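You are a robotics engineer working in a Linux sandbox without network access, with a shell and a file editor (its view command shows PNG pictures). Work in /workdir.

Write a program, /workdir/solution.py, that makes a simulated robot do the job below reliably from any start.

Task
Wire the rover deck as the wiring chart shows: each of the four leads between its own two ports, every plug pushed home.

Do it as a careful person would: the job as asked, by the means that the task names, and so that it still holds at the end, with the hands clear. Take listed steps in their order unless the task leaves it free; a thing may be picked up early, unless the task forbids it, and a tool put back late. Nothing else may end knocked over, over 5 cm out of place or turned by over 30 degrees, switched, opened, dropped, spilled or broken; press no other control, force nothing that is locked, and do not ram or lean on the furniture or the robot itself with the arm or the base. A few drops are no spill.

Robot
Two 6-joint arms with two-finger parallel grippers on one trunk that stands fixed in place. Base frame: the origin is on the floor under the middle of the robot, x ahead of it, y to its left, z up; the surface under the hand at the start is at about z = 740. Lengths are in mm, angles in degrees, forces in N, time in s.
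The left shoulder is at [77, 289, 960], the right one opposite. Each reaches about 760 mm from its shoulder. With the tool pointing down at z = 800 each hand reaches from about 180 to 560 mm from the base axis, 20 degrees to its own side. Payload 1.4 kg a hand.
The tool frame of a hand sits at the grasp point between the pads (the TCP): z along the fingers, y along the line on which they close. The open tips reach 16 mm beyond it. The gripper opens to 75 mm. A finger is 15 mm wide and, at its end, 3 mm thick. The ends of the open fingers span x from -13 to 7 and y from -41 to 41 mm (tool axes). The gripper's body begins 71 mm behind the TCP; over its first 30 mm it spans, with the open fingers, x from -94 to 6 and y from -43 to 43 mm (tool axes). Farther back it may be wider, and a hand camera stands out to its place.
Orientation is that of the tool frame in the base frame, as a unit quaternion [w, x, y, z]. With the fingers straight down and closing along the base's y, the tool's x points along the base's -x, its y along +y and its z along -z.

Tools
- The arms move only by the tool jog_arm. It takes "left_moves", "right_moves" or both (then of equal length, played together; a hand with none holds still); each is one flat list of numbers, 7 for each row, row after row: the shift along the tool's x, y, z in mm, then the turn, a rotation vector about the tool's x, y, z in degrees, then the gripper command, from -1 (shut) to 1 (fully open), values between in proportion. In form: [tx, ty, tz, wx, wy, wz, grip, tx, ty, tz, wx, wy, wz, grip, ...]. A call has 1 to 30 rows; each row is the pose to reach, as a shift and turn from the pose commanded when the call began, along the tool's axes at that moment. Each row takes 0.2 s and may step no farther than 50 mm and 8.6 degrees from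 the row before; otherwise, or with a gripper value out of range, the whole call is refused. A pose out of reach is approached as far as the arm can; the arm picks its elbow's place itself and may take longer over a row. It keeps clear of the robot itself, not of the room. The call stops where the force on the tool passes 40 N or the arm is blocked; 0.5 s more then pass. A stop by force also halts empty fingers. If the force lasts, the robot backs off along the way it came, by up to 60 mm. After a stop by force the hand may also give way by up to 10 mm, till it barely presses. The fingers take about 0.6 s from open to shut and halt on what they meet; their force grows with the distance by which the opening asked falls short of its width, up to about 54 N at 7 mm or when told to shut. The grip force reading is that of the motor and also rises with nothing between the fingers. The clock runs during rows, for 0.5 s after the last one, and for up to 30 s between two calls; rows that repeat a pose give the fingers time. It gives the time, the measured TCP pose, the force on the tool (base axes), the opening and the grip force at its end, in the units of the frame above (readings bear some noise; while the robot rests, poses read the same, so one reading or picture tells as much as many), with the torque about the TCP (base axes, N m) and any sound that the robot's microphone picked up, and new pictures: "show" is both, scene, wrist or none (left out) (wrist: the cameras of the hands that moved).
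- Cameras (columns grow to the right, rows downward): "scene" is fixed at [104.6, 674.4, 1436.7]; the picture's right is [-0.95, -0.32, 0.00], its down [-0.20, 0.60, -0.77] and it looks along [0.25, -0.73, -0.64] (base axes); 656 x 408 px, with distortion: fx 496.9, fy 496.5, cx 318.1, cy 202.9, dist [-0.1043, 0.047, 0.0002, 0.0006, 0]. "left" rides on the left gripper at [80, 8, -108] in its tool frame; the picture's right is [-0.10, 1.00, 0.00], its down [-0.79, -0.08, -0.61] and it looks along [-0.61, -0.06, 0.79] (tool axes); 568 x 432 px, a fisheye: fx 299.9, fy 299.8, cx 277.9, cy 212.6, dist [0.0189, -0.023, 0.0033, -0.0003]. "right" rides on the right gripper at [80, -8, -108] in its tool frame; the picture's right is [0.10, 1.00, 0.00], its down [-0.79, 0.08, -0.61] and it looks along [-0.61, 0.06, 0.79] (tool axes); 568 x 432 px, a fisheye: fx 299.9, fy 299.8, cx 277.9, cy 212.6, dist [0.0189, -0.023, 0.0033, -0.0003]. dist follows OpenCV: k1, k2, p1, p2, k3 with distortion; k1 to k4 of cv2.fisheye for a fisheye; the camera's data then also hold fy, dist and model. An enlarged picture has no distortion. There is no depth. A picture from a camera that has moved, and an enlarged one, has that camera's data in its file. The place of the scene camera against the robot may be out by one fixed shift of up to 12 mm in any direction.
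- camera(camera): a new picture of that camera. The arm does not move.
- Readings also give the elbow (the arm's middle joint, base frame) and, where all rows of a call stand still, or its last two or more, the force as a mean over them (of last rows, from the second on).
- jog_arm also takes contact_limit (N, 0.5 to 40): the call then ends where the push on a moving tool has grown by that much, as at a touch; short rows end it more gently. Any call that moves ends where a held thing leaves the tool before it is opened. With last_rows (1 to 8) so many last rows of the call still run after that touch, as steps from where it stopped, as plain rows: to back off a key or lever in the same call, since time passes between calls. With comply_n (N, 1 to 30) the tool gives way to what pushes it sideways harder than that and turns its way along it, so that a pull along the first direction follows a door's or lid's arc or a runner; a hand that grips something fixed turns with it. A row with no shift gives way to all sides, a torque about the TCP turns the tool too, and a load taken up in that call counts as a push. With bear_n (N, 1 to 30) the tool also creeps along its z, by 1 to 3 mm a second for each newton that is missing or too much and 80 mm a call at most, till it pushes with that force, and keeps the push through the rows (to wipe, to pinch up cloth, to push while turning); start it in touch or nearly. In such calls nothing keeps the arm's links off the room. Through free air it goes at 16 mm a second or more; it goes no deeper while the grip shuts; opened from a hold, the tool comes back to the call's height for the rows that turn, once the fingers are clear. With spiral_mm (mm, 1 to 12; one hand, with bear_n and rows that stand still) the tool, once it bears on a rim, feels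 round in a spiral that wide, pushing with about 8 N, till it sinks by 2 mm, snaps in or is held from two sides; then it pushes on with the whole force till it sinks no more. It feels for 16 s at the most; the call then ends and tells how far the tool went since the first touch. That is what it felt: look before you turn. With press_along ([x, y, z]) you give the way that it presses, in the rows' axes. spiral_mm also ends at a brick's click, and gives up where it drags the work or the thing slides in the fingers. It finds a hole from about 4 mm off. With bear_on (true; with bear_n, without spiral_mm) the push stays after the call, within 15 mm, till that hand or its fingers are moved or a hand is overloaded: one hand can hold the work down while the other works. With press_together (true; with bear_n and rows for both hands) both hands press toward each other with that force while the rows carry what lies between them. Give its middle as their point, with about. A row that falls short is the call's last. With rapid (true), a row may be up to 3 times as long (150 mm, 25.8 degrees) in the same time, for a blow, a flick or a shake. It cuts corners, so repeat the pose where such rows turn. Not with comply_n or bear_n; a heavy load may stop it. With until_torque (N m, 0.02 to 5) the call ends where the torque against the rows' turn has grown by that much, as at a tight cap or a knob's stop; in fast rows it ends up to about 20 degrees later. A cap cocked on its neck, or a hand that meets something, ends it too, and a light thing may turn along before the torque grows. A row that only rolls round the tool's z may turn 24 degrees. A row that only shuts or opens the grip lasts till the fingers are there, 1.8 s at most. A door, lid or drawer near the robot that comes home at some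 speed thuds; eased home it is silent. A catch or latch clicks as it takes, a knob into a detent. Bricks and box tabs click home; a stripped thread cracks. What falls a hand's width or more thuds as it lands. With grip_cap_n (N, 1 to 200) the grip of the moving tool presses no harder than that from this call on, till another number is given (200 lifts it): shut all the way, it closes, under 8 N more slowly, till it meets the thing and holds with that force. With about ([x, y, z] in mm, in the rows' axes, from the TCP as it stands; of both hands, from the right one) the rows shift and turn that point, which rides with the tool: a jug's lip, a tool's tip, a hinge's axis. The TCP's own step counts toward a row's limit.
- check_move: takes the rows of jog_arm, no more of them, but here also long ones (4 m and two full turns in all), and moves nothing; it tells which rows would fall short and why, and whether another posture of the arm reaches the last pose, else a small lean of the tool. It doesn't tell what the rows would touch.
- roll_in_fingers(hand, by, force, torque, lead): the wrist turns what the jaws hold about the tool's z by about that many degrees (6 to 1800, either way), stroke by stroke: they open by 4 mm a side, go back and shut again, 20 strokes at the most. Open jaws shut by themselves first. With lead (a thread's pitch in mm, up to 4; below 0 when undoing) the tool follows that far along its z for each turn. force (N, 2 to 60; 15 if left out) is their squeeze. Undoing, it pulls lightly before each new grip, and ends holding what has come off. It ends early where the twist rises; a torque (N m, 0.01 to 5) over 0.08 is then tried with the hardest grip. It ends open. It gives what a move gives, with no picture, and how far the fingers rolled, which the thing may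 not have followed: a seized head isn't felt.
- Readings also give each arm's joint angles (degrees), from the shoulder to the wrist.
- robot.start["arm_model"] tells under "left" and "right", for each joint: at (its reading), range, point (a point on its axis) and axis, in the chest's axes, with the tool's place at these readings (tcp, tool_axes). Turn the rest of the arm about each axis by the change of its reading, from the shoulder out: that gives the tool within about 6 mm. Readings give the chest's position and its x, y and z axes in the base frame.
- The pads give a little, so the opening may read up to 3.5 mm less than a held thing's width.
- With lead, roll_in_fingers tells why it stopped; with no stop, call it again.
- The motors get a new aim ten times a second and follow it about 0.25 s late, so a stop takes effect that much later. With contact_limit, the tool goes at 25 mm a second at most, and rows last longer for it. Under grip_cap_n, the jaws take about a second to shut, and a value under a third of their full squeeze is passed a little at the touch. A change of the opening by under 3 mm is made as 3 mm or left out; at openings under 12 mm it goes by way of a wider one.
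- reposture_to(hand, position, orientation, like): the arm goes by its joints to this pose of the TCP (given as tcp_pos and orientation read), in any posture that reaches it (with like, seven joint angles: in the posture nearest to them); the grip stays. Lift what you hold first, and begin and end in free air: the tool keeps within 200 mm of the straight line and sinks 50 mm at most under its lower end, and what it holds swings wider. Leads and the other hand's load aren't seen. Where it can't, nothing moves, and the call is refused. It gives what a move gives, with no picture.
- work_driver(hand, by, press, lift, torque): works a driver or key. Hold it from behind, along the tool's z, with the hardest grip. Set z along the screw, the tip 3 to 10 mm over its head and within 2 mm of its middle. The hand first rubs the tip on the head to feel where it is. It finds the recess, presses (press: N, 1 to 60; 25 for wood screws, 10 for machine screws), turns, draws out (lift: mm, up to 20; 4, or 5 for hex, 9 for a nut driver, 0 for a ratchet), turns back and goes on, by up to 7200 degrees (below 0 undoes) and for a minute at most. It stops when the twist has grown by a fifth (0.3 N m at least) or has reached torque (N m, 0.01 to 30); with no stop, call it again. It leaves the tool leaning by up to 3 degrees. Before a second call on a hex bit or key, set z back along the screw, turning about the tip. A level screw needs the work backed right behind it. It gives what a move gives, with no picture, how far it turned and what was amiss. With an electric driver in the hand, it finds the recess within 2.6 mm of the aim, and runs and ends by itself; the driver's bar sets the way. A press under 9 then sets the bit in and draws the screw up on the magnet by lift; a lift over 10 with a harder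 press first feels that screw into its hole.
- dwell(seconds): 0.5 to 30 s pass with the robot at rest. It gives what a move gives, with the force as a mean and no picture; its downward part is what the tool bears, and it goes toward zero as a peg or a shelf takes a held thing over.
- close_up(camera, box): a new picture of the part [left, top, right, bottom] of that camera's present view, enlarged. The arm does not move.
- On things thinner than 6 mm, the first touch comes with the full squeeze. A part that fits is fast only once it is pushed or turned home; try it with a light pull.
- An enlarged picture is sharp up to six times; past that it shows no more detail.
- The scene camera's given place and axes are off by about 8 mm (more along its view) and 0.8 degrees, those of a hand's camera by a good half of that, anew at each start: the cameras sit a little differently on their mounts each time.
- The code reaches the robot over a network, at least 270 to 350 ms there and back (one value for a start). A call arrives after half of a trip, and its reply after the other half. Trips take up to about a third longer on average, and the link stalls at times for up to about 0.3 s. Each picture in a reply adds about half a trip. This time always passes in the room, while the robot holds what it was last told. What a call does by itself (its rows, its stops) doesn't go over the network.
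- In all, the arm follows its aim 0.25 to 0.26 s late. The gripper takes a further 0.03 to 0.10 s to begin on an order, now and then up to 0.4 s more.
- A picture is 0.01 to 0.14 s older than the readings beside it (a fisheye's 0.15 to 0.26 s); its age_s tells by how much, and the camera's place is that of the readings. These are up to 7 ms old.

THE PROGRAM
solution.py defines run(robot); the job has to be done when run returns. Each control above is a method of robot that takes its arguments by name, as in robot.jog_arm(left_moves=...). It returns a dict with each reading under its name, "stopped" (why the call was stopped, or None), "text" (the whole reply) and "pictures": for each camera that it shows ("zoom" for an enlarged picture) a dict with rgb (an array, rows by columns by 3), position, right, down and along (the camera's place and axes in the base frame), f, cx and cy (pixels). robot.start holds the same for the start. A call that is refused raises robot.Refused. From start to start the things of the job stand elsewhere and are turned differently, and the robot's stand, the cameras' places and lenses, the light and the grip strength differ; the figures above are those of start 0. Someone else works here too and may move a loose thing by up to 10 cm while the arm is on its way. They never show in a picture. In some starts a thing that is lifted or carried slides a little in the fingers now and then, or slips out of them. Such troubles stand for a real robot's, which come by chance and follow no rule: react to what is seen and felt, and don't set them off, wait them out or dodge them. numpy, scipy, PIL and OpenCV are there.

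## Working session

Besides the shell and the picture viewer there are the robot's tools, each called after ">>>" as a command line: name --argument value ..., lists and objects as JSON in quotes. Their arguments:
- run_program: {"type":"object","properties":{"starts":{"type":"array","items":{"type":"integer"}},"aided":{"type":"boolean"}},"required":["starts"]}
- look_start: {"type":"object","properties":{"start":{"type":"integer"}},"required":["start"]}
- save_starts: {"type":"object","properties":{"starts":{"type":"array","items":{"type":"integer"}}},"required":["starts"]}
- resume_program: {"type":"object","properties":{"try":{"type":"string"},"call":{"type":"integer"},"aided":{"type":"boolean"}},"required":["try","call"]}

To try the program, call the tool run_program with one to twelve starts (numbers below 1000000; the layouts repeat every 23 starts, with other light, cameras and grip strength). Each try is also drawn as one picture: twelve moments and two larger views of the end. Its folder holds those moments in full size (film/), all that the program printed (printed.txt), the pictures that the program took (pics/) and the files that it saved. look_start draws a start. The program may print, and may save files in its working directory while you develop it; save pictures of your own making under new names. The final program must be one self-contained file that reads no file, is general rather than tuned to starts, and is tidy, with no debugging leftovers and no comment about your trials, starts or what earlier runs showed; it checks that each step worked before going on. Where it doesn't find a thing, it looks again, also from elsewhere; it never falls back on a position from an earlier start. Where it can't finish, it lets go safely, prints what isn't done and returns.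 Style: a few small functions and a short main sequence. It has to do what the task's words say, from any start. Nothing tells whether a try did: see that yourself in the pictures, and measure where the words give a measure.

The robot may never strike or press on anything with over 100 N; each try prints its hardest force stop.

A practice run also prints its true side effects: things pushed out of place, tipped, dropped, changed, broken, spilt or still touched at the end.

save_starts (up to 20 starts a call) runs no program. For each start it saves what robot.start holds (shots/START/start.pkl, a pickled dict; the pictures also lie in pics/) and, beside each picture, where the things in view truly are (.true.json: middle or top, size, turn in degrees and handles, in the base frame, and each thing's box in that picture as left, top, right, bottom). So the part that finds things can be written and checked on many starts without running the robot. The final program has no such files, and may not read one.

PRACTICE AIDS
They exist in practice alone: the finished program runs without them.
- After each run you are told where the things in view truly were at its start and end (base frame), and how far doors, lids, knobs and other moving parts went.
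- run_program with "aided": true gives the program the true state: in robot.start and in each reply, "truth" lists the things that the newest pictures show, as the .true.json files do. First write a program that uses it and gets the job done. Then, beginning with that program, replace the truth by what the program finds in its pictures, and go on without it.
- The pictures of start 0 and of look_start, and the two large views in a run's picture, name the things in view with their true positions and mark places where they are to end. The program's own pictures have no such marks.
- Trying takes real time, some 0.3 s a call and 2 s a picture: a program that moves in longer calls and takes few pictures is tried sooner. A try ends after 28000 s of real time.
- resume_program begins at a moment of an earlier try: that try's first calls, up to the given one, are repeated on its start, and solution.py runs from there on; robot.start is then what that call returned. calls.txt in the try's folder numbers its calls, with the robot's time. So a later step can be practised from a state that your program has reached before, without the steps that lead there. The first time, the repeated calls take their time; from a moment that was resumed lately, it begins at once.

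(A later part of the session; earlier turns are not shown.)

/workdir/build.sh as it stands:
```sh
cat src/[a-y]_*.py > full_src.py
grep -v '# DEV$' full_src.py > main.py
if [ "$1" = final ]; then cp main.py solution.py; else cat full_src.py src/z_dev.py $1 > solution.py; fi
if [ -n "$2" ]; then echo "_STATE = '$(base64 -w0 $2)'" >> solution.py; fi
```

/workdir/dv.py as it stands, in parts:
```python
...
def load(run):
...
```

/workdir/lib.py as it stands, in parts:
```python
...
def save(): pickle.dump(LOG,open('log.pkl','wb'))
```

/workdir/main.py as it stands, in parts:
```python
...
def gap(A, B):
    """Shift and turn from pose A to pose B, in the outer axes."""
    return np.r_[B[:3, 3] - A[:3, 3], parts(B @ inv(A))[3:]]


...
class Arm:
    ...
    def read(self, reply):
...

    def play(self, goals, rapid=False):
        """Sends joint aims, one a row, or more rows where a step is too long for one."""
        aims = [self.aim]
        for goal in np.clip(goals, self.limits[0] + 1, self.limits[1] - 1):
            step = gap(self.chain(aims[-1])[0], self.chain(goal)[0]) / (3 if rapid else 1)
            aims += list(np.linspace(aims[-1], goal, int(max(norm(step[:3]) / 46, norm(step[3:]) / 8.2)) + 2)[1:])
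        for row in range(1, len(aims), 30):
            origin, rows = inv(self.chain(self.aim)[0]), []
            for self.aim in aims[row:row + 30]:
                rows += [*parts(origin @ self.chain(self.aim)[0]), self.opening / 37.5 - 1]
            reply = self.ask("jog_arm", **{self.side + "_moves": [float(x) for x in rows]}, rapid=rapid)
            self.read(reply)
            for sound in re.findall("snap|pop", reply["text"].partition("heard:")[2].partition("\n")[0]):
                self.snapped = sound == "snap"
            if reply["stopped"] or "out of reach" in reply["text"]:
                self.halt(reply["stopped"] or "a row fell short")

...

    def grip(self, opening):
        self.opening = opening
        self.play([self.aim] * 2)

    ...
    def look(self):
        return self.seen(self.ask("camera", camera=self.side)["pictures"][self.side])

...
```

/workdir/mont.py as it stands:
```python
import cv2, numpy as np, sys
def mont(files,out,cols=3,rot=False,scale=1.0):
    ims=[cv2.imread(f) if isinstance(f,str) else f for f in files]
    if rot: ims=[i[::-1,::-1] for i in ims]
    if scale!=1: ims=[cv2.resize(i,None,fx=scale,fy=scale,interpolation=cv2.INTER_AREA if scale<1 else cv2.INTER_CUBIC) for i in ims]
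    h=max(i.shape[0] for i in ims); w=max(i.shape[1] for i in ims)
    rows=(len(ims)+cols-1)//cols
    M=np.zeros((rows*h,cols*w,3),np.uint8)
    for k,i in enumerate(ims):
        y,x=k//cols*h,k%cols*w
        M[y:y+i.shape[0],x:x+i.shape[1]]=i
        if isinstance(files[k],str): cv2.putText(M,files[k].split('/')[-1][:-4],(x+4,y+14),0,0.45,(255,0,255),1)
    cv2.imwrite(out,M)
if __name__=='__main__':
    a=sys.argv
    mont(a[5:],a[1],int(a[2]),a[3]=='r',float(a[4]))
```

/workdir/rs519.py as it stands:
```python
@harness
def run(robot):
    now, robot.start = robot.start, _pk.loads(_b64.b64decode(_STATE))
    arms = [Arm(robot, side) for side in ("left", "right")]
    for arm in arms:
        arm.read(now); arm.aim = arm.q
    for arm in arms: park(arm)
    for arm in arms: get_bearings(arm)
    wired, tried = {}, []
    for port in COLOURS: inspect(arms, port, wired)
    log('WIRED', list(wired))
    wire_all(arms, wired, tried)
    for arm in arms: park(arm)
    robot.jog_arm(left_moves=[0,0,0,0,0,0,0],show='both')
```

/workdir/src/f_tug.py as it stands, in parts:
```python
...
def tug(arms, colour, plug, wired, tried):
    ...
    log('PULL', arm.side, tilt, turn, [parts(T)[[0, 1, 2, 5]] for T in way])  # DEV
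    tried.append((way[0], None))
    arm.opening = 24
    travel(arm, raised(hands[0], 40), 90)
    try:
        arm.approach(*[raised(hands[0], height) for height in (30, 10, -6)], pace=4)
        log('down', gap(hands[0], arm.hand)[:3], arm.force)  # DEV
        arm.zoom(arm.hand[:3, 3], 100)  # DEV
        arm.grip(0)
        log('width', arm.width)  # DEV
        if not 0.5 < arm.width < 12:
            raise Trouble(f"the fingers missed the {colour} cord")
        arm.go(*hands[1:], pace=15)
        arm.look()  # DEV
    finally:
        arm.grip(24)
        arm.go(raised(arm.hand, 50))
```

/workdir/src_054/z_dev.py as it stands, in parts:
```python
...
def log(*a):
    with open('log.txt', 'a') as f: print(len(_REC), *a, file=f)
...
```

>>> resume_program --try "055_start519" --call 314

```text
start 519: the program ran to its end; ended at 1681 s after 497 calls; force stops 0; side effects: none; picture: runs/058_start519/film.png
truly, at the start (base frame, mm): red deck lead middle [356.0, 208.0, 744.0]; red plug middle [286.0, 121.0, 746.0], turned 156.0 degrees; red plug middle [329.0, 100.0, 746.0], turned 154.0 degrees; blue deck lead middle [380.0, 238.0, 746.0]; blue plug middle [414.0, 131.0, 746.0], turned -150.0 degrees; blue plug middle [453.0, 154.0, 746.0], turned -150.0 degrees; green deck lead middle [434.0, -225.0, 743.0]; green plug middle [417.0, -112.0, 746.0], turned -3.0 degrees; green plug middle [463.0, -114.0, 746.0], turned -3.0 degrees; yellow deck lead middle [339.0, -211.0, 743.0]; yellow plug middle [264.0, -113.0, 747.0], turned 27.0 degrees; yellow plug middle [305.0, -93.0, 747.0], turned 27.0 degrees
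truly, at the end (base frame, mm): red deck lead middle [371.0, 236.0, 756.0]; red plug middle [466.0, 151.0, 776.0], turned -92.0 degrees; red plug middle [466.0, 312.0, 775.0], turned -89.0 degrees; blue deck lead middle [400.0, 191.0, 767.0]; blue plug middle [465.0, 227.0, 776.0], turned -94.0 degrees; blue plug middle [466.0, 71.0, 776.0], turned -91.0 degrees; green deck lead middle [363.0, -44.0, 759.0]; green plug middle [468.0, 30.0, 776.0], turned -90.0 degrees; green plug middle [468.0, -122.0, 776.0], turned -91.0 degrees; yellow deck lead middle [358.0, -109.0, 758.0]; yellow plug middle [468.0, -10.0, 776.0], turned -90.0 degrees; yellow plug middle [468.0, -210.0, 776.0], turned -91.0 degrees; gps receiver middle [410.0, 570.0, 748.0], turned -90.0 degrees; teal mailer right inner wall middle [373.0, 667.0, 741.0], turned to 0.0 degrees (shut 90.0, open 0.0); teal mailer right wall top middle [373.0, 699.0, 741.0], turned to 0.0 degrees (shut 90.0, open 0.0); teal mailer right front ear middle [291.0, 741.0, 741.0], turned to -0.0 degrees (shut 90.0, open 0.0)
truly, parts that move: teal mailer right inner wall turns from 90 (shut) to 0 (open) degrees: 0 at the start, 0 to 0 on the way, 0 at the end; teal mailer right wall top turns from 90 (shut) to 0 (open) degrees: 0 at the start, 0 to 0 on the way, 0 at the end; teal mailer right front ear turns from 90 (shut) to 0 (open) degrees: -0 at the start, -0 to -0 on the way, -0 at the end; teal mailer right outer wall turns from 90 (shut) to 0 (open) degrees: -0 at the start, -0 to -0 on the way, -0 at the end; teal mailer right back ear turns from 90 (shut) to 0 (open) degrees: 0 at the start, 0 to 0 on the way, 0 at the end
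Trying again: no hand gets at the blue lead
Trying again: no hand gets at the blue lead
Trying again: the fingers missed the blue cord
```

```bash
cd /workdir && md5sum solution.py final_054.py && grep -v " reg \|CHECKPOINT" runs/058_start519/log.txt | cut -c1-220
```

```text
8c96a0ba1b374abc43990169aa2c4dd9  solution.py
784716f8e4e20d580dcadfa9f63fd9d6  final_054.py
39 inspect BATTERY: 12 V OUT 0.94 [-0.18  0.13  0.   -1.63  2.92  0.13]
41 inspect COMPUTER: 12 V IN 0.00 [0. 0. 0. 0. 0. 0.]
43 inspect CAMERA: DATA 0.72 [ 0.05  0.18  0.    0.78 -1.11 -1.35]
45 inspect COMPUTER: USB B 0.00 [0. 0. 0. 0. 0. 0.]
48 inspect COMPUTER: SERIAL 1.00 [ 0.08 -0.08  0.    1.57  0.94  0.21]
50 inspect DRIVER: SERIAL 0.98 [ 0.04  0.17  0.    0.82  3.09 -0.62]
52 inspect COMPUTER: NET A 0.00 [0. 0. 0. 0. 0. 0.]
54 inspect SCANNER: NET 1.00 [-0.08  0.22  0.    1.58  4.84 -0.2 ]
54 WIRED ['BATTERY: 12 V OUT', 'CAMERA: DATA', 'COMPUTER: SERIAL', 'DRIVER: SERIAL', 'SCANNER: NET']
60 candidate blue [ -7.18 170.02   6.  ] 1202
68 TROUBLE (skip) no hand gets at the blue plug
71 TUG blue [-14.47 152.13   5.59   0.94   1.75 -93.54] 34
73 PULL left 0 0 [array([-62.61, 334.26,   2.5 ,  21.45]), array([-112.01,  299.19,    7.5 ,   21.45])]
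75 down [-0.84 -0.26  3.83] [0.3 1.  6.6]
77 width 1.7
83 inspect CAMERA: DATA 0.67 [-0.29  0.23  0.    0.97  2.07 -1.55]
85 inspect COMPUTER: USB B 0.00 [0. 0. 0. 0. 0. 0.]
90 candidate blue [ -7.04 171.75   6.  ] 1119
98 TROUBLE (skip) the blue plug is not where it was
101 TUG blue [-12.07 156.96   5.88   0.8   -0.02 -86.25] 9
101 TROUBLE no hand gets at the blue lead
103 inspect CAMERA: DATA 0.67 [-0.13  0.18  0.    0.6   0.71 -1.53]
105 inspect COMPUTER: USB B 0.00 [0. 0. 0. 0. 0. 0.]
110 candidate blue [ -7.  171.8   6. ] 1121
118 TROUBLE (skip) the blue plug is not where it was
121 TUG blue [-12.38 156.87   5.77   1.06   0.41 -85.88] 42
123 PULL left 0 0 [array([-75.12, 332.98,   2.5 ,  14.12]), array([-136.39,  294.04,    7.5 ,   14.12])]
125 down [0.25 1.1  4.06] [-0.7 -0.2  6.7]
127 width 1.4
133 inspect CAMERA: DATA 0.70 [-0.24  0.16  0.    0.55  1.63 -1.68]
135 inspect COMPUTER: USB B 0.00 [0. 0. 0. 0. 0. 0.]
149 TROUBLE (skip) the blue plug is not where it was
152 TUG blue [-12.38 168.59   6.25  -0.55  -1.06 -89.08] 7
152 TROUBLE no hand gets at the blue lead
161 cover 0 0 0.0
161 JOB yellow COMPUTER: NET A [-213.1  -148.86   -0.05   97.48] right 21 34 [  0. 147.   0.] None
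164 pick [-216.51 -148.09    5.09    1.02   -0.31   97.38] hand [ 1.62 -1.54 37.26]
166 pick [-215.36 -148.62    5.49    0.56   -0.37   97.28] hand [-2.96 -0.76 10.99]
167 down [-1.42 -1.47  0.27] [-1.6 -1.8  6.9]
168 width 15.4
170 held 0.72 [-21.29  -0.31  -6.24  -0.48 147.3   -1.18] 15.1
173 held 0.76 [-21.48  -0.13  -6.13  -0.26 147.29  -1.19] 14.9
176 held 0.78 [-21.46  -0.15  -6.11   0.04 147.49  -0.88] 14.9
176 at [-21.18  -1.5    1.07  -0.46  -0.02   0.46] model [-20.49  -1.68   0.05]
179 REPLY None ['heard: snap']
179 push snap
180 push snap
184 inspect COMPUTER: NET A 1.00 [0.26 0.04 0.   0.2  1.19 0.14]
193 cover 0 0 3.0
193 JOB red COMPUTER: 12 V IN [-126.57  156.71    0.57 -120.64] left 21 31 [-15.38 146.31   4.56] None
196 pick [-127.18  156.27    8.04    0.4    -0.06 -120.58] hand [ 0.57  0.51 38.43]
198 pick [-125.81  157.35    8.17    0.36   -0.37 -120.44] hand [-2.66 -0.12 12.01]
199 down [-0.42  0.4   0.91] [-0.9  0.   3.8]
200 width 12.2
202 held 0.65 [-20.79   0.23  -5.22  -0.45 146.74   0.95] 12.2
205 held 0.72 [-20.7    0.23  -5.19  -0.73 146.68   0.84] 12.0
208 held 0.66 [-20.51   0.22  -5.27  -1.12 147.15   0.44] 12.0
208 at [-15.91   0.3    1.57   0.81  -0.8   -0.09] model [-15.28   1.61   0.85]
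211 REPLY None ['heard: snap']
212 push snap
213 push snap
217 inspect COMPUTER: 12 V IN 0.98 [ 0.13 -0.01  0.    0.28  3.97 -0.06]
219 inspect CAMERA: DATA 0.59 [-0.29  0.23  0.    1.5   1.09 -1.53]
221 inspect COMPUTER: USB B 0.00 [0. 0. 0. 0. 0. 0.]
233 TROUBLE (skip) the blue plug is not where it was
236 TUG blue [-15.21 158.74   5.94   0.33   0.08 -77.91] 42
238 PULL left 0 0 [array([-100.66,  320.88,    2.5 ,  -12.91]), array([-181.9 ,  254.02,    7.5 ,  -12.91])]
240 down [-2.75  0.56  4.57] [-0.9  0.1  8. ]
242 width 1.9
248 inspect CAMERA: DATA 1.00 [-0.44  0.22  0.    0.84  3.4  -1.72]
250 inspect COMPUTER: USB B 0.00 [0. 0. 0. 0. 0. 0.]
258 TROUBLE (skip) no hand gets at the blue plug
259 REPLY None ['left hand would fall short: row 1 (row 1: joint 4 at its end (1 is at the shoulder); short by 15.0 mm and 6.0 degrees; another posture of the arm reaches the last pose)']
261 TUG blue [-13.75 144.02   6.4   -0.17  -1.7  -38.58] 26
263 PULL left 15 0 [array([-92.61, 215.09,   2.5 , -43.59]), array([-155.6 ,  273.48,    7.5 ,  -43.59])]
265 down [ 2.17 -0.66  5.38] [-2.2  0.5  9.9]
267 width 0.0
269 TROUBLE the fingers missed the blue cord
271 inspect CAMERA: DATA 1.00 [-0.54  0.14  0.    0.53  2.41 -1.44]
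273 inspect COMPUTER: USB B 0.00 [0. 0. 0. 0. 0. 0.]
279 TROUBLE (skip) no hand gets at the blue plug
280 REPLY None ['left hand would fall short: row 1 (row 1: joint 4 at its end (1 is at the shoulder); short by 17.0 mm and 7.0 degrees; another posture of the arm reaches the last pose)']
282 TUG blue [-16.06 141.51   6.18   0.14  -0.89 -44.38] 27
284 PULL left 15 0 [array([-79.9 , 206.42,   2.5 , -44.39]), array([-129.28,  257.2 ,    7.5 ,  -44.39])]
286 down [-0.11  0.42  2.65] [-2.7  0.1  8.7]
288 width 2.9
294 inspect CAMERA: DATA 0.88 [-0.88  0.37  0.    1.23  2.64 -3.95]
296 inspect COMPUTER: USB B 0.00 [0. 0. 0. 0. 0. 0.]
304 TROUBLE (skip) no hand gets at the blue plug
305 REPLY None ['left hand would fall short: row 1 (row 1: joint 4 at its end (1 is at the shoulder); short by 10.0 mm and 4.0 degrees; another posture of the arm reaches the last pose)']
307 TUG blue [-16.07 152.09   6.23  -1.79  -0.34 -43.39] 29
309 PULL left 15 0 [array([-77.53, 219.17,   2.5 , -53.38]), array([-124.28,  272.32,    7.5 ,  -53.38])]
311 down [-2.31  0.87  3.06] [-2.5 -0.2  8.7]
313 width 2.6
317 RESEAT CAMERA: DATA
321 width 16.3
322 push 
323 push 
327 inspect CAMERA: DATA 1.00 [-0.51  0.19  0.   -0.3   3.6  -2.87]
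329 inspect CAMERA: DATA 1.00 [-0.53  0.26  0.    1.24  3.77 -2.93]
331 inspect COMPUTER: USB B 0.00 [0. 0. 0. 0. 0. 0.]
337 TROUBLE (skip) no hand gets at the blue plug
338 REPLY None ['left hand would fall short: row 1 (row 1: joint 4 at its end (1 is at the shoulder); short by 9.0 mm and 3.0 degrees; another posture of the arm reaches the last pose)']
340 TUG blue [-18.66 151.85   6.19  -0.07  -0.82 -45.12] 27
342 PULL left 15 0 [array([-89.84, 230.36,   2.5 , -50.12]), array([-146.74,  294.53,    7.5 ,  -50.12])]
344 down [0.38 1.75 3.68] [-2.1  0.3 10.2]
346 width 2.9
352 inspect CAMERA: DATA 1.00 [-1.89  0.43  0.    0.78  4.12 -5.3 ]
354 inspect COMPUTER: USB B 0.00 [0. 0. 0. 0. 0. 0.]
360 TROUBLE (skip) no hand gets at the blue plug
363 TUG blue [-35.73 145.8    6.11  -0.47  -0.28 -49.17] 28
365 PULL left 0 0 [array([-101.56,  234.81,    2.5 ,  -64.17]), array([-154.15,  308.52,    7.5 ,  -64.17])]
367 down [-0.55 -0.03  4.55] [-1.4 -0.6  9.5]
369 width 2.2
373 RESEAT CAMERA: DATA
377 width 16.3
378 REPLY stopped in row 7 (left hand): the arm was blocked; the commanded pose is now the measured one []
378 push 
379 push 
384 inspect CAMERA: DATA 1.00 [-0.94  0.32  0.    0.53  3.72 -4.05]
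386 inspect CAMERA: DATA 1.00 [-0.93  0.36  0.    0.8   3.79 -4.  ]
388 inspect COMPUTER: USB B 0.00 [0. 0. 0. 0. 0. 0.]
394 TROUBLE (skip) no hand gets at the blue plug
397 TUG blue [-135.17  181.16    5.15    2.97    2.48  -88.9 ] 31
399 PULL left 0 0 [array([-138.34,  231.92,    2.5 ,  -93.92]), array([-141.11,  262.94,    7.5 ,  -93.92])]
401 down [ 1.89 -0.25  4.58] [-2.4 -1.1 13.1]
403 width 7.4
410 inspect CAMERA: DATA 1.00 [-0.76  0.3   0.   -0.07  2.64 -4.04]
412 inspect COMPUTER: USB B 0.00 [0. 0. 0. 0. 0. 0.]
420 cover 384 0 6.0
420 JOB blue COMPUTER: USB B [-148.91  201.14    6.3   -99.53] left 25 27 [  0. 147.   0.] None
423 pick [-148.91  199.77    7.92    3.12    2.22  -99.67] hand [-0.79  2.45 38.77]
425 pick [-147.91  201.59    8.72    2.81    1.87  -99.39] hand [-1.86 -1.82 12.13]
426 down [-0.77 -0.02  1.18] [ 0.8 -0.2  4.8]
427 width 16.1
427 lift 106 [ 9.82 29.07 -0.  ]
429 held 0.72 [-26.21   0.16  -4.67  -1.11 144.33   1.19] 16.1
432 held 0.71 [-26.21   0.31  -4.66  -0.55 144.31   1.32] 16.1
435 held 0.67 [-26.29   0.38  -4.55  -0.33 145.13   1.13] 16.1
435 at [-17.07   1.97   1.02   0.72  -0.99  -0.38] model [-16.13   3.18   0.72]
438 push 
439 held 0.69 [-26.24   0.36  -4.52  -0.78 145.     1.9 ] 16.1
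439 at [-3.97 -0.44  0.23  0.41  0.83 -1.34] model [-3.2   0.99 -0.13]
440 push 
441 held 0.63 [-26.29   0.39  -4.56  -0.77 144.89   0.94] 16.1
441 at [-2.19 -0.62  0.23  0.38  0.54  0.21] model [-2.07 -0.69 -0.65]
442 REPLY stopped in row 7 (left hand): the arm was blocked; the commanded pose is now the measured one ['heard: snap']
442 push snap
443 push snap
448 inspect COMPUTER: USB B 0.99 [ 0.27  0.1   0.    0.61  2.32 -0.21]
452 inspect SCANNER: NET 0.99 [-0.17  0.25  0.    1.02  4.96 -0.5 ]
454 inspect DRIVER: SERIAL 0.99 [-0.07  0.1   0.    0.81  3.97 -0.32]
456 inspect COMPUTER: NET A 1.00 [ 0.24  0.03  0.   -0.04  1.08  0.09]
458 inspect COMPUTER: SERIAL 1.00 [ 0.09 -0.07  0.    1.93  0.74  0.36]
461 inspect COMPUTER: USB B 0.98 [ 0.33  0.08  0.    0.67  1.53 -0.23]
463 inspect COMPUTER: 12 V IN 1.00 [-0.37  0.17  0.    0.22  3.83 -1.97]
465 inspect CAMERA: DATA 1.00 [-0.99  0.32  0.    0.36  3.04 -3.99]
467 inspect BATTERY: 12 V OUT 1.00 [-0.8  -0.03  0.   -1.22  0.98  1.76]
467 RESEAT BATTERY: 12 V OUT
471 width 12.2
472 push 
473 push 
477 inspect BATTERY: 12 V OUT 0.98 [-0.79  0.08  0.   -1.83  2.87  0.59]
480 inspect SCANNER: NET 1.00 [-0.2   0.28  0.    1.65  5.16 -0.47]
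482 inspect DRIVER: SERIAL 0.98 [-0.12  0.11  0.    1.05  4.35 -0.25]
484 inspect COMPUTER: NET A 1.00 [0.22 0.03 0.   0.15 1.37 0.12]
486 inspect COMPUTER: SERIAL 1.00 [ 0.09 -0.08  0.    1.77  0.78  0.38]
489 inspect COMPUTER: USB B 0.99 [ 0.17  0.11  0.    0.51  2.27 -0.52]
491 inspect COMPUTER: 12 V IN 0.97 [-0.35  0.18  0.    0.41  3.63 -1.81]
493 inspect CAMERA: DATA 1.00 [-1.    0.35  0.    1.06  2.76 -4.05]
495 inspect BATTERY: 12 V OUT 0.99 [-0.67  0.08  0.   -1.44  1.5   0.72]
497 real time 1597.5138885974884 cpu 71.910258626 {'camera': (48, 78), 'check_move': (49, 28), 'jog_arm': (269, 1235), 'reposture_to': (5, 5), 'close_up': (126, 183)}
```

View /workdir/runs/058_start519/film.png

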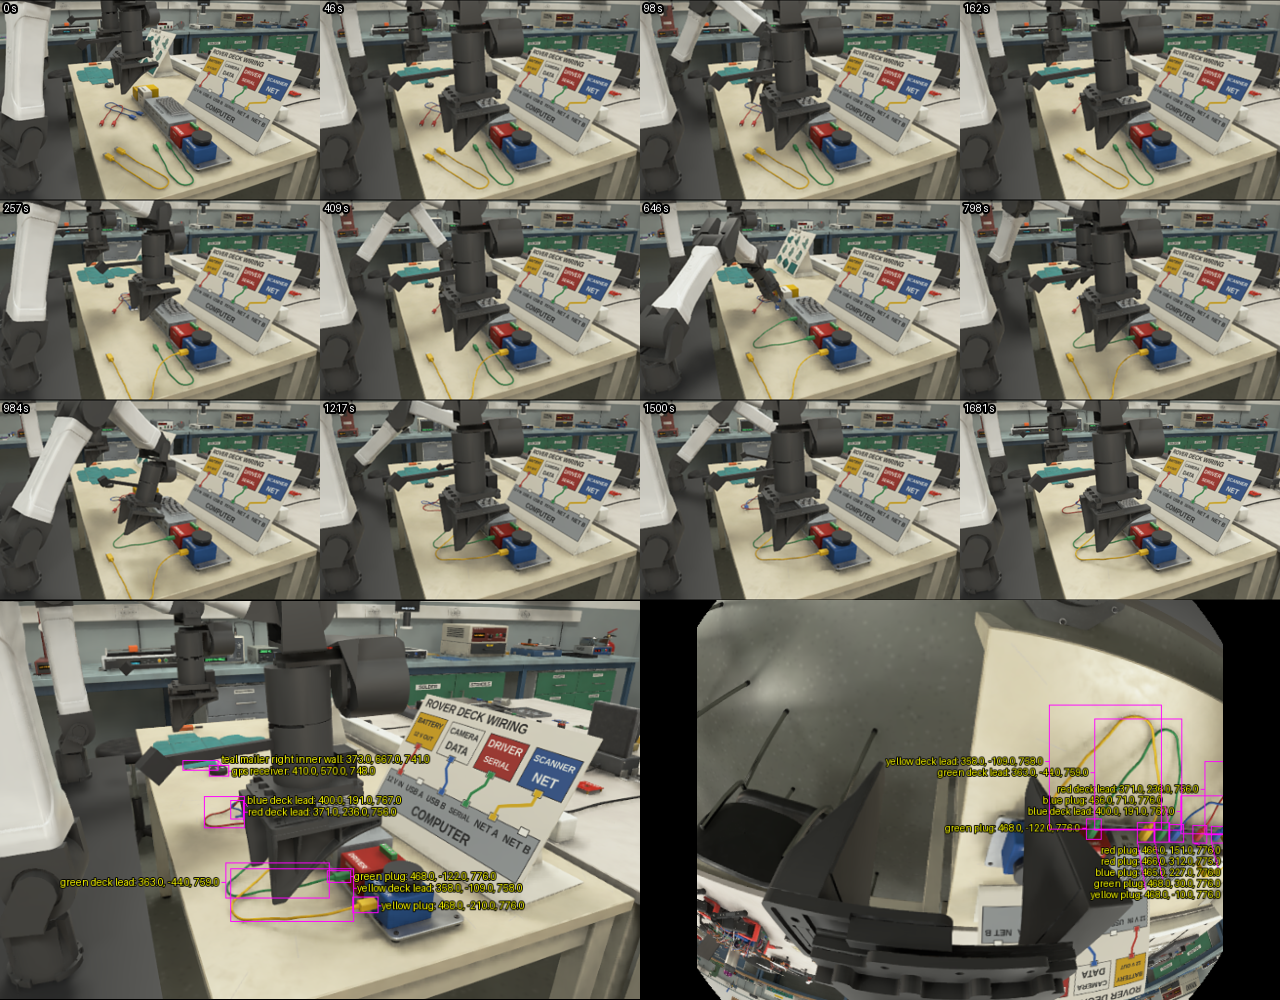

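```bash
cd /workdir && cat dv.py | head -50; python3 - <<'E'
import pickle
st,rec=pickle.load(open('runs/058_start519/rec.pkl','rb'))
import glob,os
print([ (i,r[0]) for i,r in enumerate(rec) if r[0] in('camera',)])
print(sorted((os.path.basename(f) for f in glob.glob('runs/058_start519/pics/*left.png')),key=lambda s:int(s.split('_')[0])))
print(rec[70][2]['pictures'])
E
```

```text
import sys, glob, json, pickle, re
import numpy as np, cv2
np.set_printoptions(precision=2, suppress=True, linewidth=220)
from mont import mont
def load(run):
    d=sorted(glob.glob(f'/workdir/runs/{run}*'))[0] if '/' not in run else run
    st,rec=pickle.load(open(d+'/rec.pkl','rb'))
    files={}
    for f in sorted(glob.glob(d+'/pics/*.png'),key=lambda f:int(f.split('/')[-1].split('_')[0])):
        n,c=f.split('/')[-1][:-4].split('_'); 
        if int(n)>0: files.setdefault(c,[]).append(f)
    for c in files: files[c]=files[c][len(files[c])-sum(c in r[2]['pictures'] for r in rec):]
    for name,kw,r,t in rec:
        for c,p in r['pictures'].items(): p['file']=files[c].pop(0)
    return st,rec
def pic(p):
    q=dict(p); q['rgb']=cv2.imread(p['file'])[...,::-1].copy(); return q
class Replay:
    class Refused(Exception): pass
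    def __init__(s,run): s.start,s.rec=load(run); s.n=0
    def __getattr__(s,name):
        def call(**kw):
            n,k,r,t=s.rec[s.n]; s.n+=1
            assert n==name,(n,name,s.n)
            r=dict(r); r['pictures']={c:pic(p) for c,p in r['pictures'].items()}; return r
        return call
def drawfit(v,c,plug,size=380,half=24):
    import main as M
    im=np.clip(v.rgb,0,255).astype(np.uint8)[...,::-1].copy()
    pm=v.f[0]/np.linalg.norm(M.apply(plug,M.MIDDLE)-v.camera[:3,3]); mid=v.project(M.apply(plug,M.MIDDLE-[3,0,0])); k=size/(2*half*pm)
    A=np.array([[-k,0,size/2+k*mid[0]],[0,-k,size/2+k*mid[1]]])
    out=cv2.warpAffine(im,A,(size,size),flags=cv2.INTER_CUBIC)
    m=cv2.warpAffine(M.coloured(v.rgb,c).astype(np.uint8),A,(size,size),flags=cv2.INTER_NEAREST)>0; out[~m]=out[~m]*0.7
    p,n=M.outline(v,plug,M.plug_shape(c)); px=v.project(M.apply(plug,p)); e=px+M.colour_edges(v,c,px,n,round(0.8*pm)+1)[:,None]*n
    for a,b in zip(px,e):
        cv2.circle(out,tuple(np.int32((A@[*a,1])*8)),8,(255,255,255),-1,cv2.LINE_AA,3)
        if np.isfinite(b).all(): cv2.circle(out,tuple(np.int32((A@[*b,1])*8)),8,(255,0,255),-1,cv2.LINE_AA,3)
    return out
def arms_of(run,k):
    import main as M
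    d=sorted(glob.glob(f'/workdir/runs/{run}*'))[0]
    ds,extra=pickle.load(open(f'{d}/cp_{k}.pkl','rb')); arms=[]
    for d in ds:
        A=M.Arm.__new__(M.Arm); A.__dict__.update(d); arms.append(A)
    return arms,extra
def view_of(rec,A,n):
    k=n-1
    while A.side+'_tcp_pos' not in rec[k][2]: k-=1
    A.read(rec[k][2]); return A.seen(pic(list(rec[n-1][2]['pictures'].values())[0]))
[(7, 'camera'), (25, 'camera'), (56, 'camera'), (58, 'camera'), (62, 'camera'), (70, 'camera'), (78, 'camera'), (86, 'camera'), (88, 'camera'), (92, 'camera'), (100, 'camera'), (106, 'camera'), (108, 'camera'), (112, 'camera'), (120, 'camera'), (128, 'camera'), (136, 'camera'), (138, 'camera'), (141, 'camera'), (144, 'camera'), (151, 'camera'), (154, 'camera'), (186, 'camera'), (222, 'camera'), (224, 'camera'), (227, 'camera'), (235, 'camera'), (243, 'camera'), (251, 'camera'), (253, 'camera'), (260, 'camera'), (274, 'camera'), (281, 'camera'), (289, 'camera'), (297, 'camera'), (299, 'camera'), (306, 'camera'), (314, 'camera'), (332, 'camera'), (339, 'camera'), (347, 'camera'), (355, 'camera'), (362, 'camera'), (370, 'camera'), (389, 'camera'), (396, 'camera'), (404, 'camera'), (413, 'camera')]
['372_left.png', '423_left.png', '425_left.png', '438_left.png', '446_left.png', '455_left.png', '457_left.png', '469_left.png', '476_left.png', '478_left.png', '490_left.png', '498_left.png', '507_left.png', '509_left.png', '515_left.png', '522_left.png', '559_left.png', '596_left.png', '598_left.png', '609_left.png', '618_left.png', '626_left.png', '628_left.png', '635_left.png', '650_left.png', '657_left.png', '665_left.png', '673_left.png', '675_left.png', '682_left.png', '691_left.png', '709_left.png', '716_left.png', '725_left.png', '733_left.png', '740_left.png', '748_left.png', '768_left.png',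 '775_left.png', '783_left.png', '792_left.png', '878_left.png']
{'left': {'position': array([464.8, 304.8, 999.1]), 'right': array([ 0.9988, -0.0238, -0.0439]), 'down': array([-0.0041, -0.9153,  0.4029]), 'along': array([-0.0498, -0.4022, -0.9143]), 'f': 299.9, 'cx': 277.9, 'cy': 212.6, 'fy': 299.8, 'dist': array([ 0.0189, -0.023 ,  0.0033, -0.0003]), 'model': 'fisheye', 'age_s': 0.178}}
```

```bash
cd /workdir && python3 - <<'E'
from dv import *
from PIL import Image, ImageDraw
st,rec=load('058_start519')
ns=[70,78,120,128,235,243,260,281,289,306,314,339,347,362,370,396]
M=Image.new('RGB',(500*4,400*4))
for k,n in enumerate(ns):
    p=list(rec[n][2]['pictures'].values())[0]
    i=Image.open(p['file']).convert('RGB').crop((110,40,460,320)).resize((500,400),Image.LANCZOS)
    ImageDraw.Draw(i).text((5,5),str(n+1),fill=(255,0,255)); M.paste(i,((k%4)*500,(k//4)*400))
M.save('/tmp/t519.png')
E
```

```text
(no output)
```

View /tmp/t519.png

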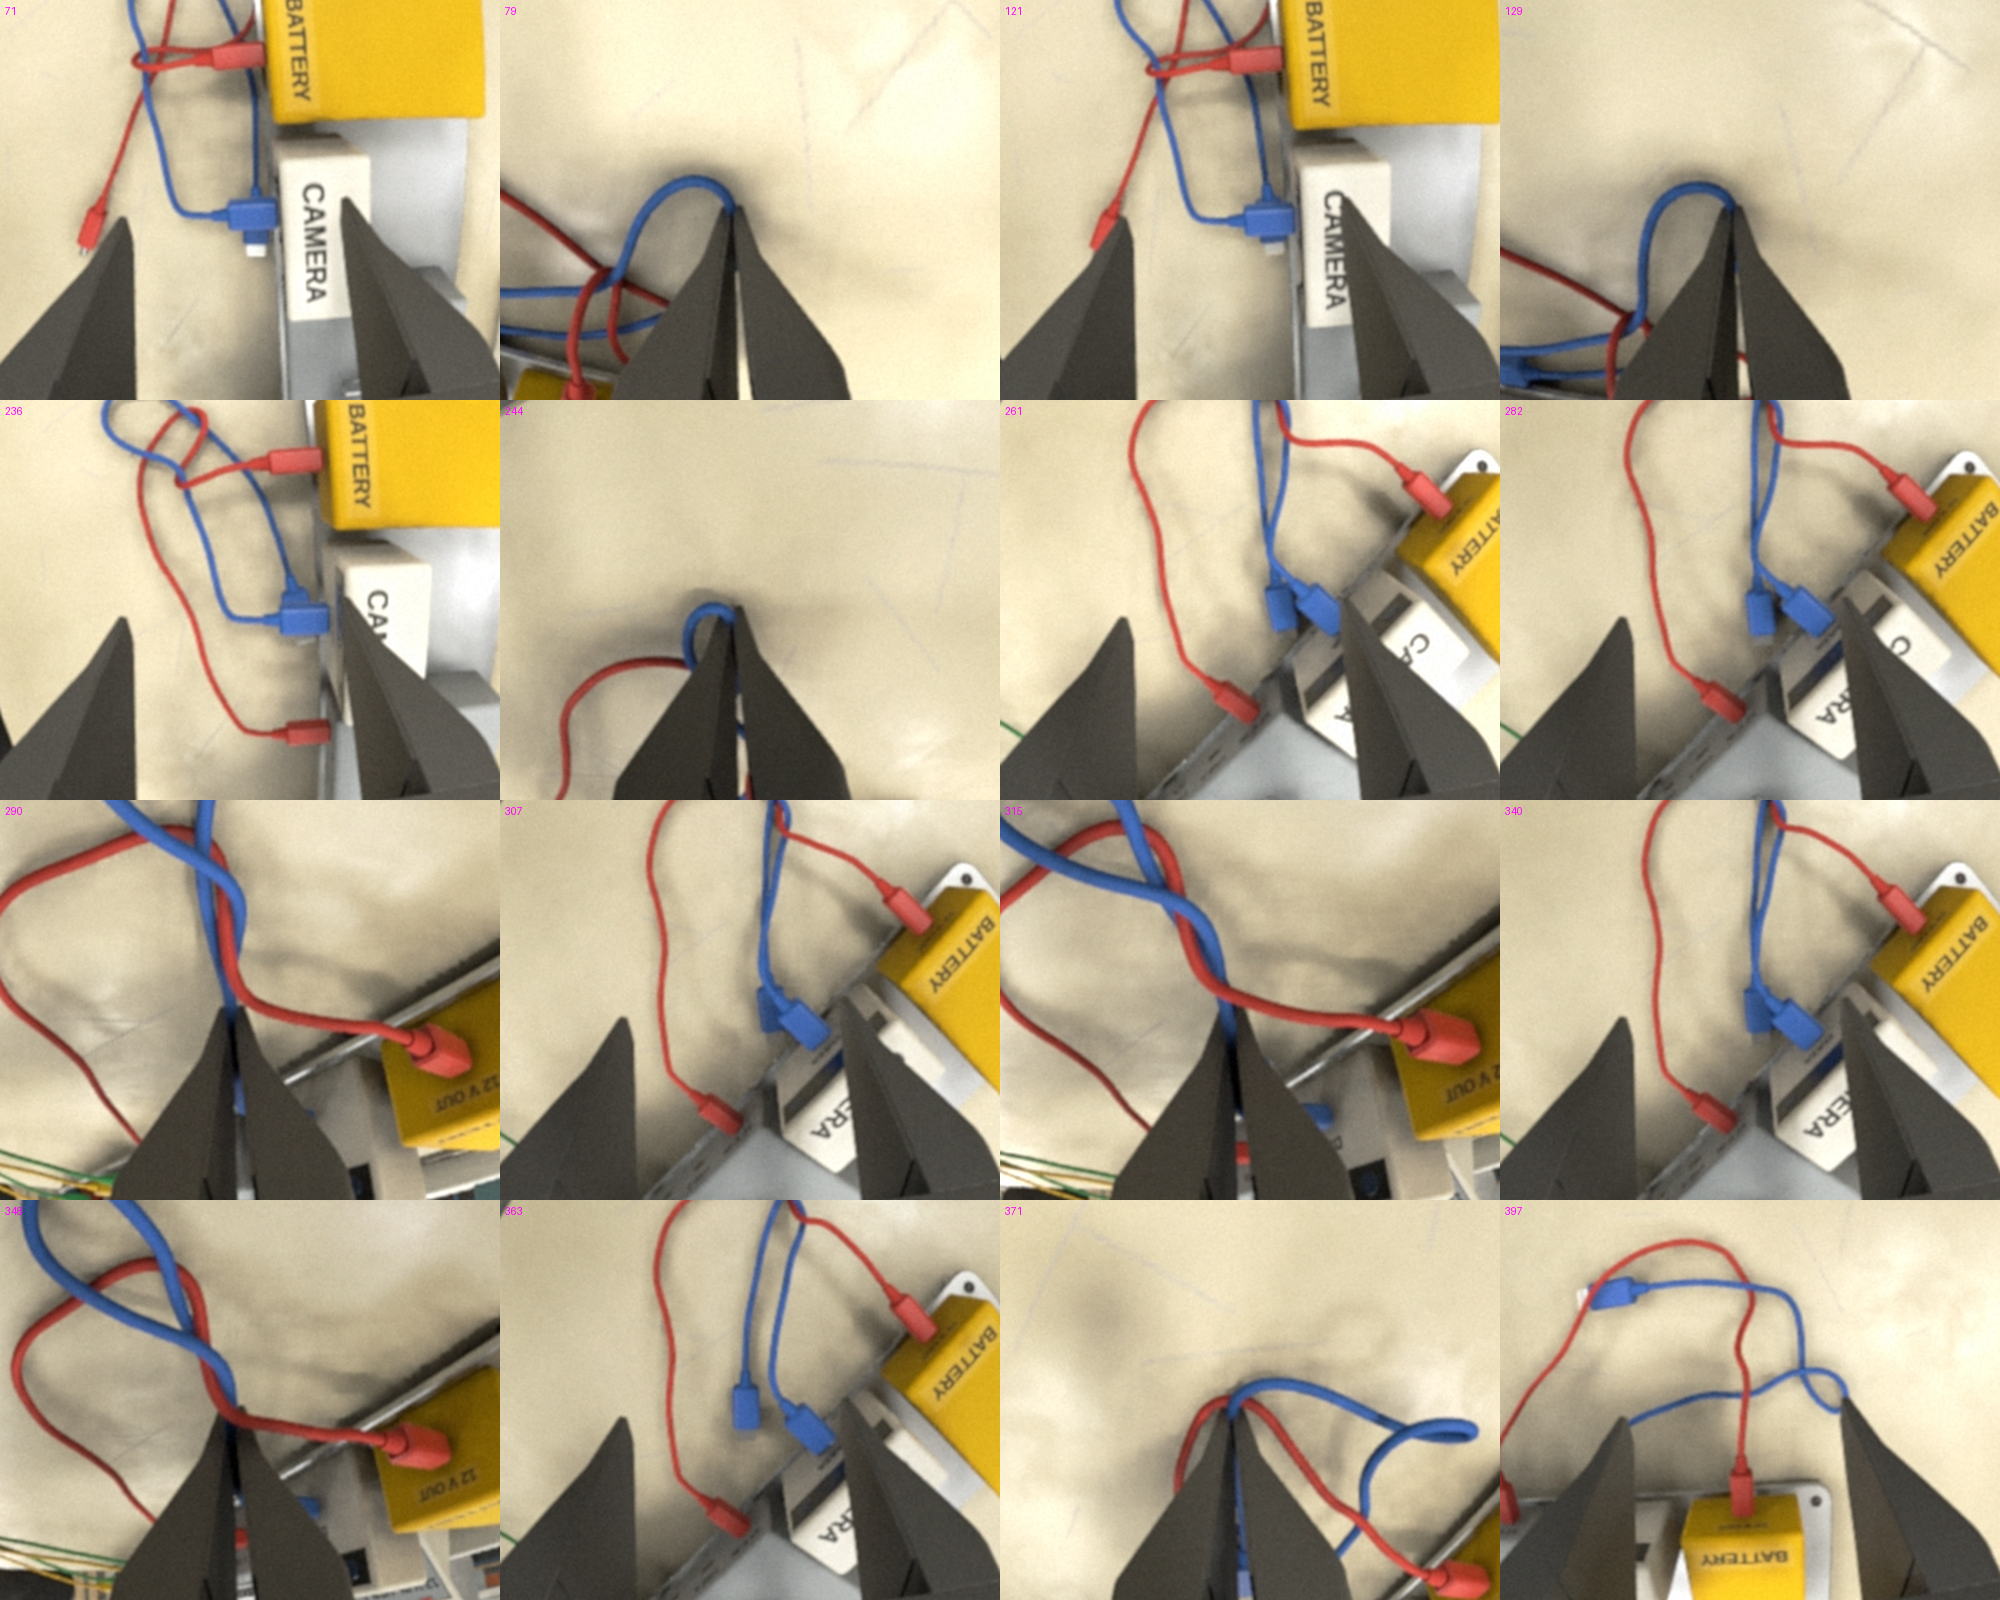

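```bash
cd /workdir && python3 - <<'E'
import pickle,numpy as np
np.set_printoptions(precision=1,suppress=True)
st,rec=pickle.load(open('runs/058_start519/rec.pkl','rb'))
for n in (77,127,242,288,313,346,369,403):
    for k in (n-1,n):
        name,kw,r,t=rec[k]
        if name=='jog_arm': print(k+1,name,len(kw['left_moves'])//7,np.array(r['left_tcp_pos']),'F',r['left_contact_force'],'w',r['left_grip_width'],r['left_grasp_force'],r['stopped'])
    print()
E
```

```text
77 jog_arm 2 [425.1 386.  755.7] F [-1.8, 0.1, 7.1] w 1.7 59.8 None
78 jog_arm 6 [380.6 354.3 756.3] F [5.0, 2.6, 0.2] w 1.7 59.8 None

127 jog_arm 2 [413.1 386.1 755.5] F [-1.7, -0.1, 6.9] w 1.4 59.7 None
128 jog_arm 6 [358.3 346.2 756.1] F [5.2, 2.6, -1.5] w 1.4 60.0 None

242 jog_arm 2 [384.1 371.7 754.9] F [0.4, -1.1, 8.3] w 1.9 59.9 None
243 jog_arm 8 [313.3 306.1 755.7] F [4.4, 2.0, -0.2] w 1.7 59.6 None

288 jog_arm 2 [402.4 258.  755.2] F [-3.3, 0.3, 9.0] w 2.9 59.8 None
289 jog_arm 6 [396.9 278.  769.9] F [8.0, -8.3, -2.3] w 2.9 60.0 None

313 jog_arm 2 [404.7 270.3 755. ] F [-2.0, -0.1, 9.6] w 2.6 60.2 None
314 jog_arm 6 [403.4 281.6 766.2] F [9.5, -12.2, -4.3] w 2.6 60.4 None

346 jog_arm 2 [393.  281.5 755.1] F [-1.6, -0.3, 10.5] w 2.9 60.0 None
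347 jog_arm 7 [391.5 299.4 772. ] F [10.0, -13.9, -2.5] w 2.9 59.9 None

369 jog_arm 2 [378.6 280.6 753.7] F [-0.9, -0.2, 8.2] w 2.2 59.8 None
370 jog_arm 8 [343.9 345.7 755.2] F [4.9, -2.0, -1.2] w 1.9 59.9 None

403 jog_arm 2 [338.6 278.5 753.1] F [-2.6, -0.9, 12.2] w 7.4 60.1 None
404 jog_arm 4 [331.3 306.6 754.2] F [1.9, -1.7, -1.6] w 7.4 59.7 None
```

```bash
cd /workdir && cp src/f_tug.py f_tug_tether.txt && cp src_054/f_tug.py src/f_tug.py && diff -r src src_054 && python3 - <<'E'
import glob
def sub(old,new):
    hits=[p for p in glob.glob('/workdir/src/[a-y]_*.py') if old in open(p).read()]
    assert len(hits)==1,(old,hits)
    s=open(hits[0]).read(); assert s.count(old)==1,old
    open(hits[0],'w').write(s.replace(old,new))
sub('def play(self, goals, rapid=False):','def play(self, goals, rapid=False, **limits):')
sub('for x in rows]}, rapid=rapid)','for x in rows]}, rapid=rapid, **limits)')
sub('''    def grip(self, opening):
        self.opening = opening
        self.play([self.aim] * 2)''','''    def grip(self, opening, **limits):
        self.opening = opening
        self.play([self.aim] * 2, **limits)''')
sub('''        arm.grip(0)
        log('width', arm.width)  # DEV
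        if not 0.5''','''        arm.grip(0, grip_cap_n=4)       # so lightly that a taut cord slides, and its wired plug stays in
        log('width', arm.width)  # DEV
        if not 0.5''')
sub('''        arm.look()  # DEV
    finally:
        arm.grip(24)''','''        log('pulled', gap(hands[-1], arm.hand)[:3], arm.force, arm.width)  # DEV
        arm.look()  # DEV
    finally:
        arm.grip(24, grip_cap_n=200)''')
E
diff -r src_054 src; sh build.sh rs519.py shots/519/start.pkl; python3 -c "import solution"
```

```text
diff -r src_054/c_arm.py src/c_arm.py
113c113
<     def play(self, goals, rapid=False):
---
>     def play(self, goals, rapid=False, **limits):
123c123
<             reply = self.ask("jog_arm", **{self.side + "_moves": [float(x) for x in rows]}, rapid=rapid)
---
>             reply = self.ask("jog_arm", **{self.side + "_moves": [float(x) for x in rows]}, rapid=rapid, **limits)
186c186
<     def grip(self, opening):
---
>     def grip(self, opening, **limits):
188c188
<         self.play([self.aim] * 2)
---
>         self.play([self.aim] * 2, **limits)
diff -r src_054/f_tug.py src/f_tug.py
60c60
<         arm.grip(0)
---
>         arm.grip(0, grip_cap_n=4)       # so lightly that a taut cord slides, and its wired plug stays in
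64a65
>         log('pulled', gap(hands[-1], arm.hand)[:3], arm.force, arm.width)  # DEV
67c68
<         arm.grip(24)
---
>         arm.grip(24, grip_cap_n=200)
```

>>> resume_program --try "055_start519" --call 314

```text
start 519: the program ran to its end; ended at 1236 s after 279 calls; force stops 0; side effects: none; picture: runs/059_start519/film.png
truly, at the start (base frame, mm): red deck lead middle [356.0, 208.0, 744.0]; red plug middle [286.0, 121.0, 746.0], turned 156.0 degrees; red plug middle [329.0, 100.0, 746.0], turned 154.0 degrees; blue deck lead middle [380.0, 238.0, 746.0]; blue plug middle [414.0, 131.0, 746.0], turned -150.0 degrees; blue plug middle [453.0, 154.0, 746.0], turned -150.0 degrees; green deck lead middle [434.0, -225.0, 743.0]; green plug middle [417.0, -112.0, 746.0], turned -3.0 degrees; green plug middle [463.0, -114.0, 746.0], turned -3.0 degrees; yellow deck lead middle [339.0, -211.0, 743.0]; yellow plug middle [264.0, -113.0, 747.0], turned 27.0 degrees; yellow plug middle [305.0, -93.0, 747.0], turned 27.0 degrees
truly, at the end (base frame, mm): red deck lead middle [422.0, 268.0, 754.0]; red plug middle [466.0, 150.0, 776.0], turned -90.0 degrees; red plug middle [466.0, 312.0, 776.0], turned -89.0 degrees; blue deck lead middle [437.0, 296.0, 751.0]; blue plug middle [466.0, 226.0, 776.0], turned -92.0 degrees; blue plug middle [466.0, 188.0, 746.0], turned -172.0 degrees; green deck lead middle [363.0, -44.0, 759.0]; green plug middle [468.0, 30.0, 776.0], turned -90.0 degrees; green plug middle [468.0, -122.0, 776.0], turned -91.0 degrees; yellow deck lead middle [358.0, -109.0, 758.0]; yellow plug middle [468.0, -10.0, 776.0], turned -90.0 degrees; yellow plug middle [468.0, -210.0, 776.0], turned -91.0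 degrees; gps receiver middle [410.0, 570.0, 748.0], turned -90.0 degrees; teal mailer right inner wall middle [373.0, 667.0, 741.0], turned to 0.0 degrees (shut 90.0, open 0.0); teal mailer right wall top middle [373.0, 699.0, 741.0], turned to 0.0 degrees (shut 90.0, open 0.0); teal mailer right front ear middle [291.0, 741.0, 741.0], turned to -0.0 degrees (shut 90.0, open 0.0)
truly, parts that move: teal mailer right inner wall turns from 90 (shut) to 0 (open) degrees: 0 at the start, 0 to 0 on the way, 0 at the end; teal mailer right back ear turns from 90 (shut) to 0 (open) degrees: 0 at the start, 0 to 0 on the way, 0 at the end; teal mailer right lid wing turns from 90 (shut) to 0 (open) degrees: 0 at the start, 0 to 0 on the way, 0 at the end; teal mailer right wall top turns from 90 (shut) to 0 (open) degrees: 0 at the start, 0 to 0 on the way, 0 at the end; teal mailer right front ear turns from 90 (shut) to 0 (open) degrees: -0 at the start, -0 to -0 on the way, -0 at the end
Trying again: the fingers missed the blue cord
Trying again: no hand gets at the blue lead
Trying again: no hand gets at the blue lead
Trying again: no hand gets at the blue lead
Trying again: no hand gets at the blue lead
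Trying again: no hand gets at the blue lead
Trying again: no hand gets at the blue lead
Trying again: no hand gets at the blue lead
Trying again: no hand gets at the blue lead
Trying again: no hand gets at the blue lead
```

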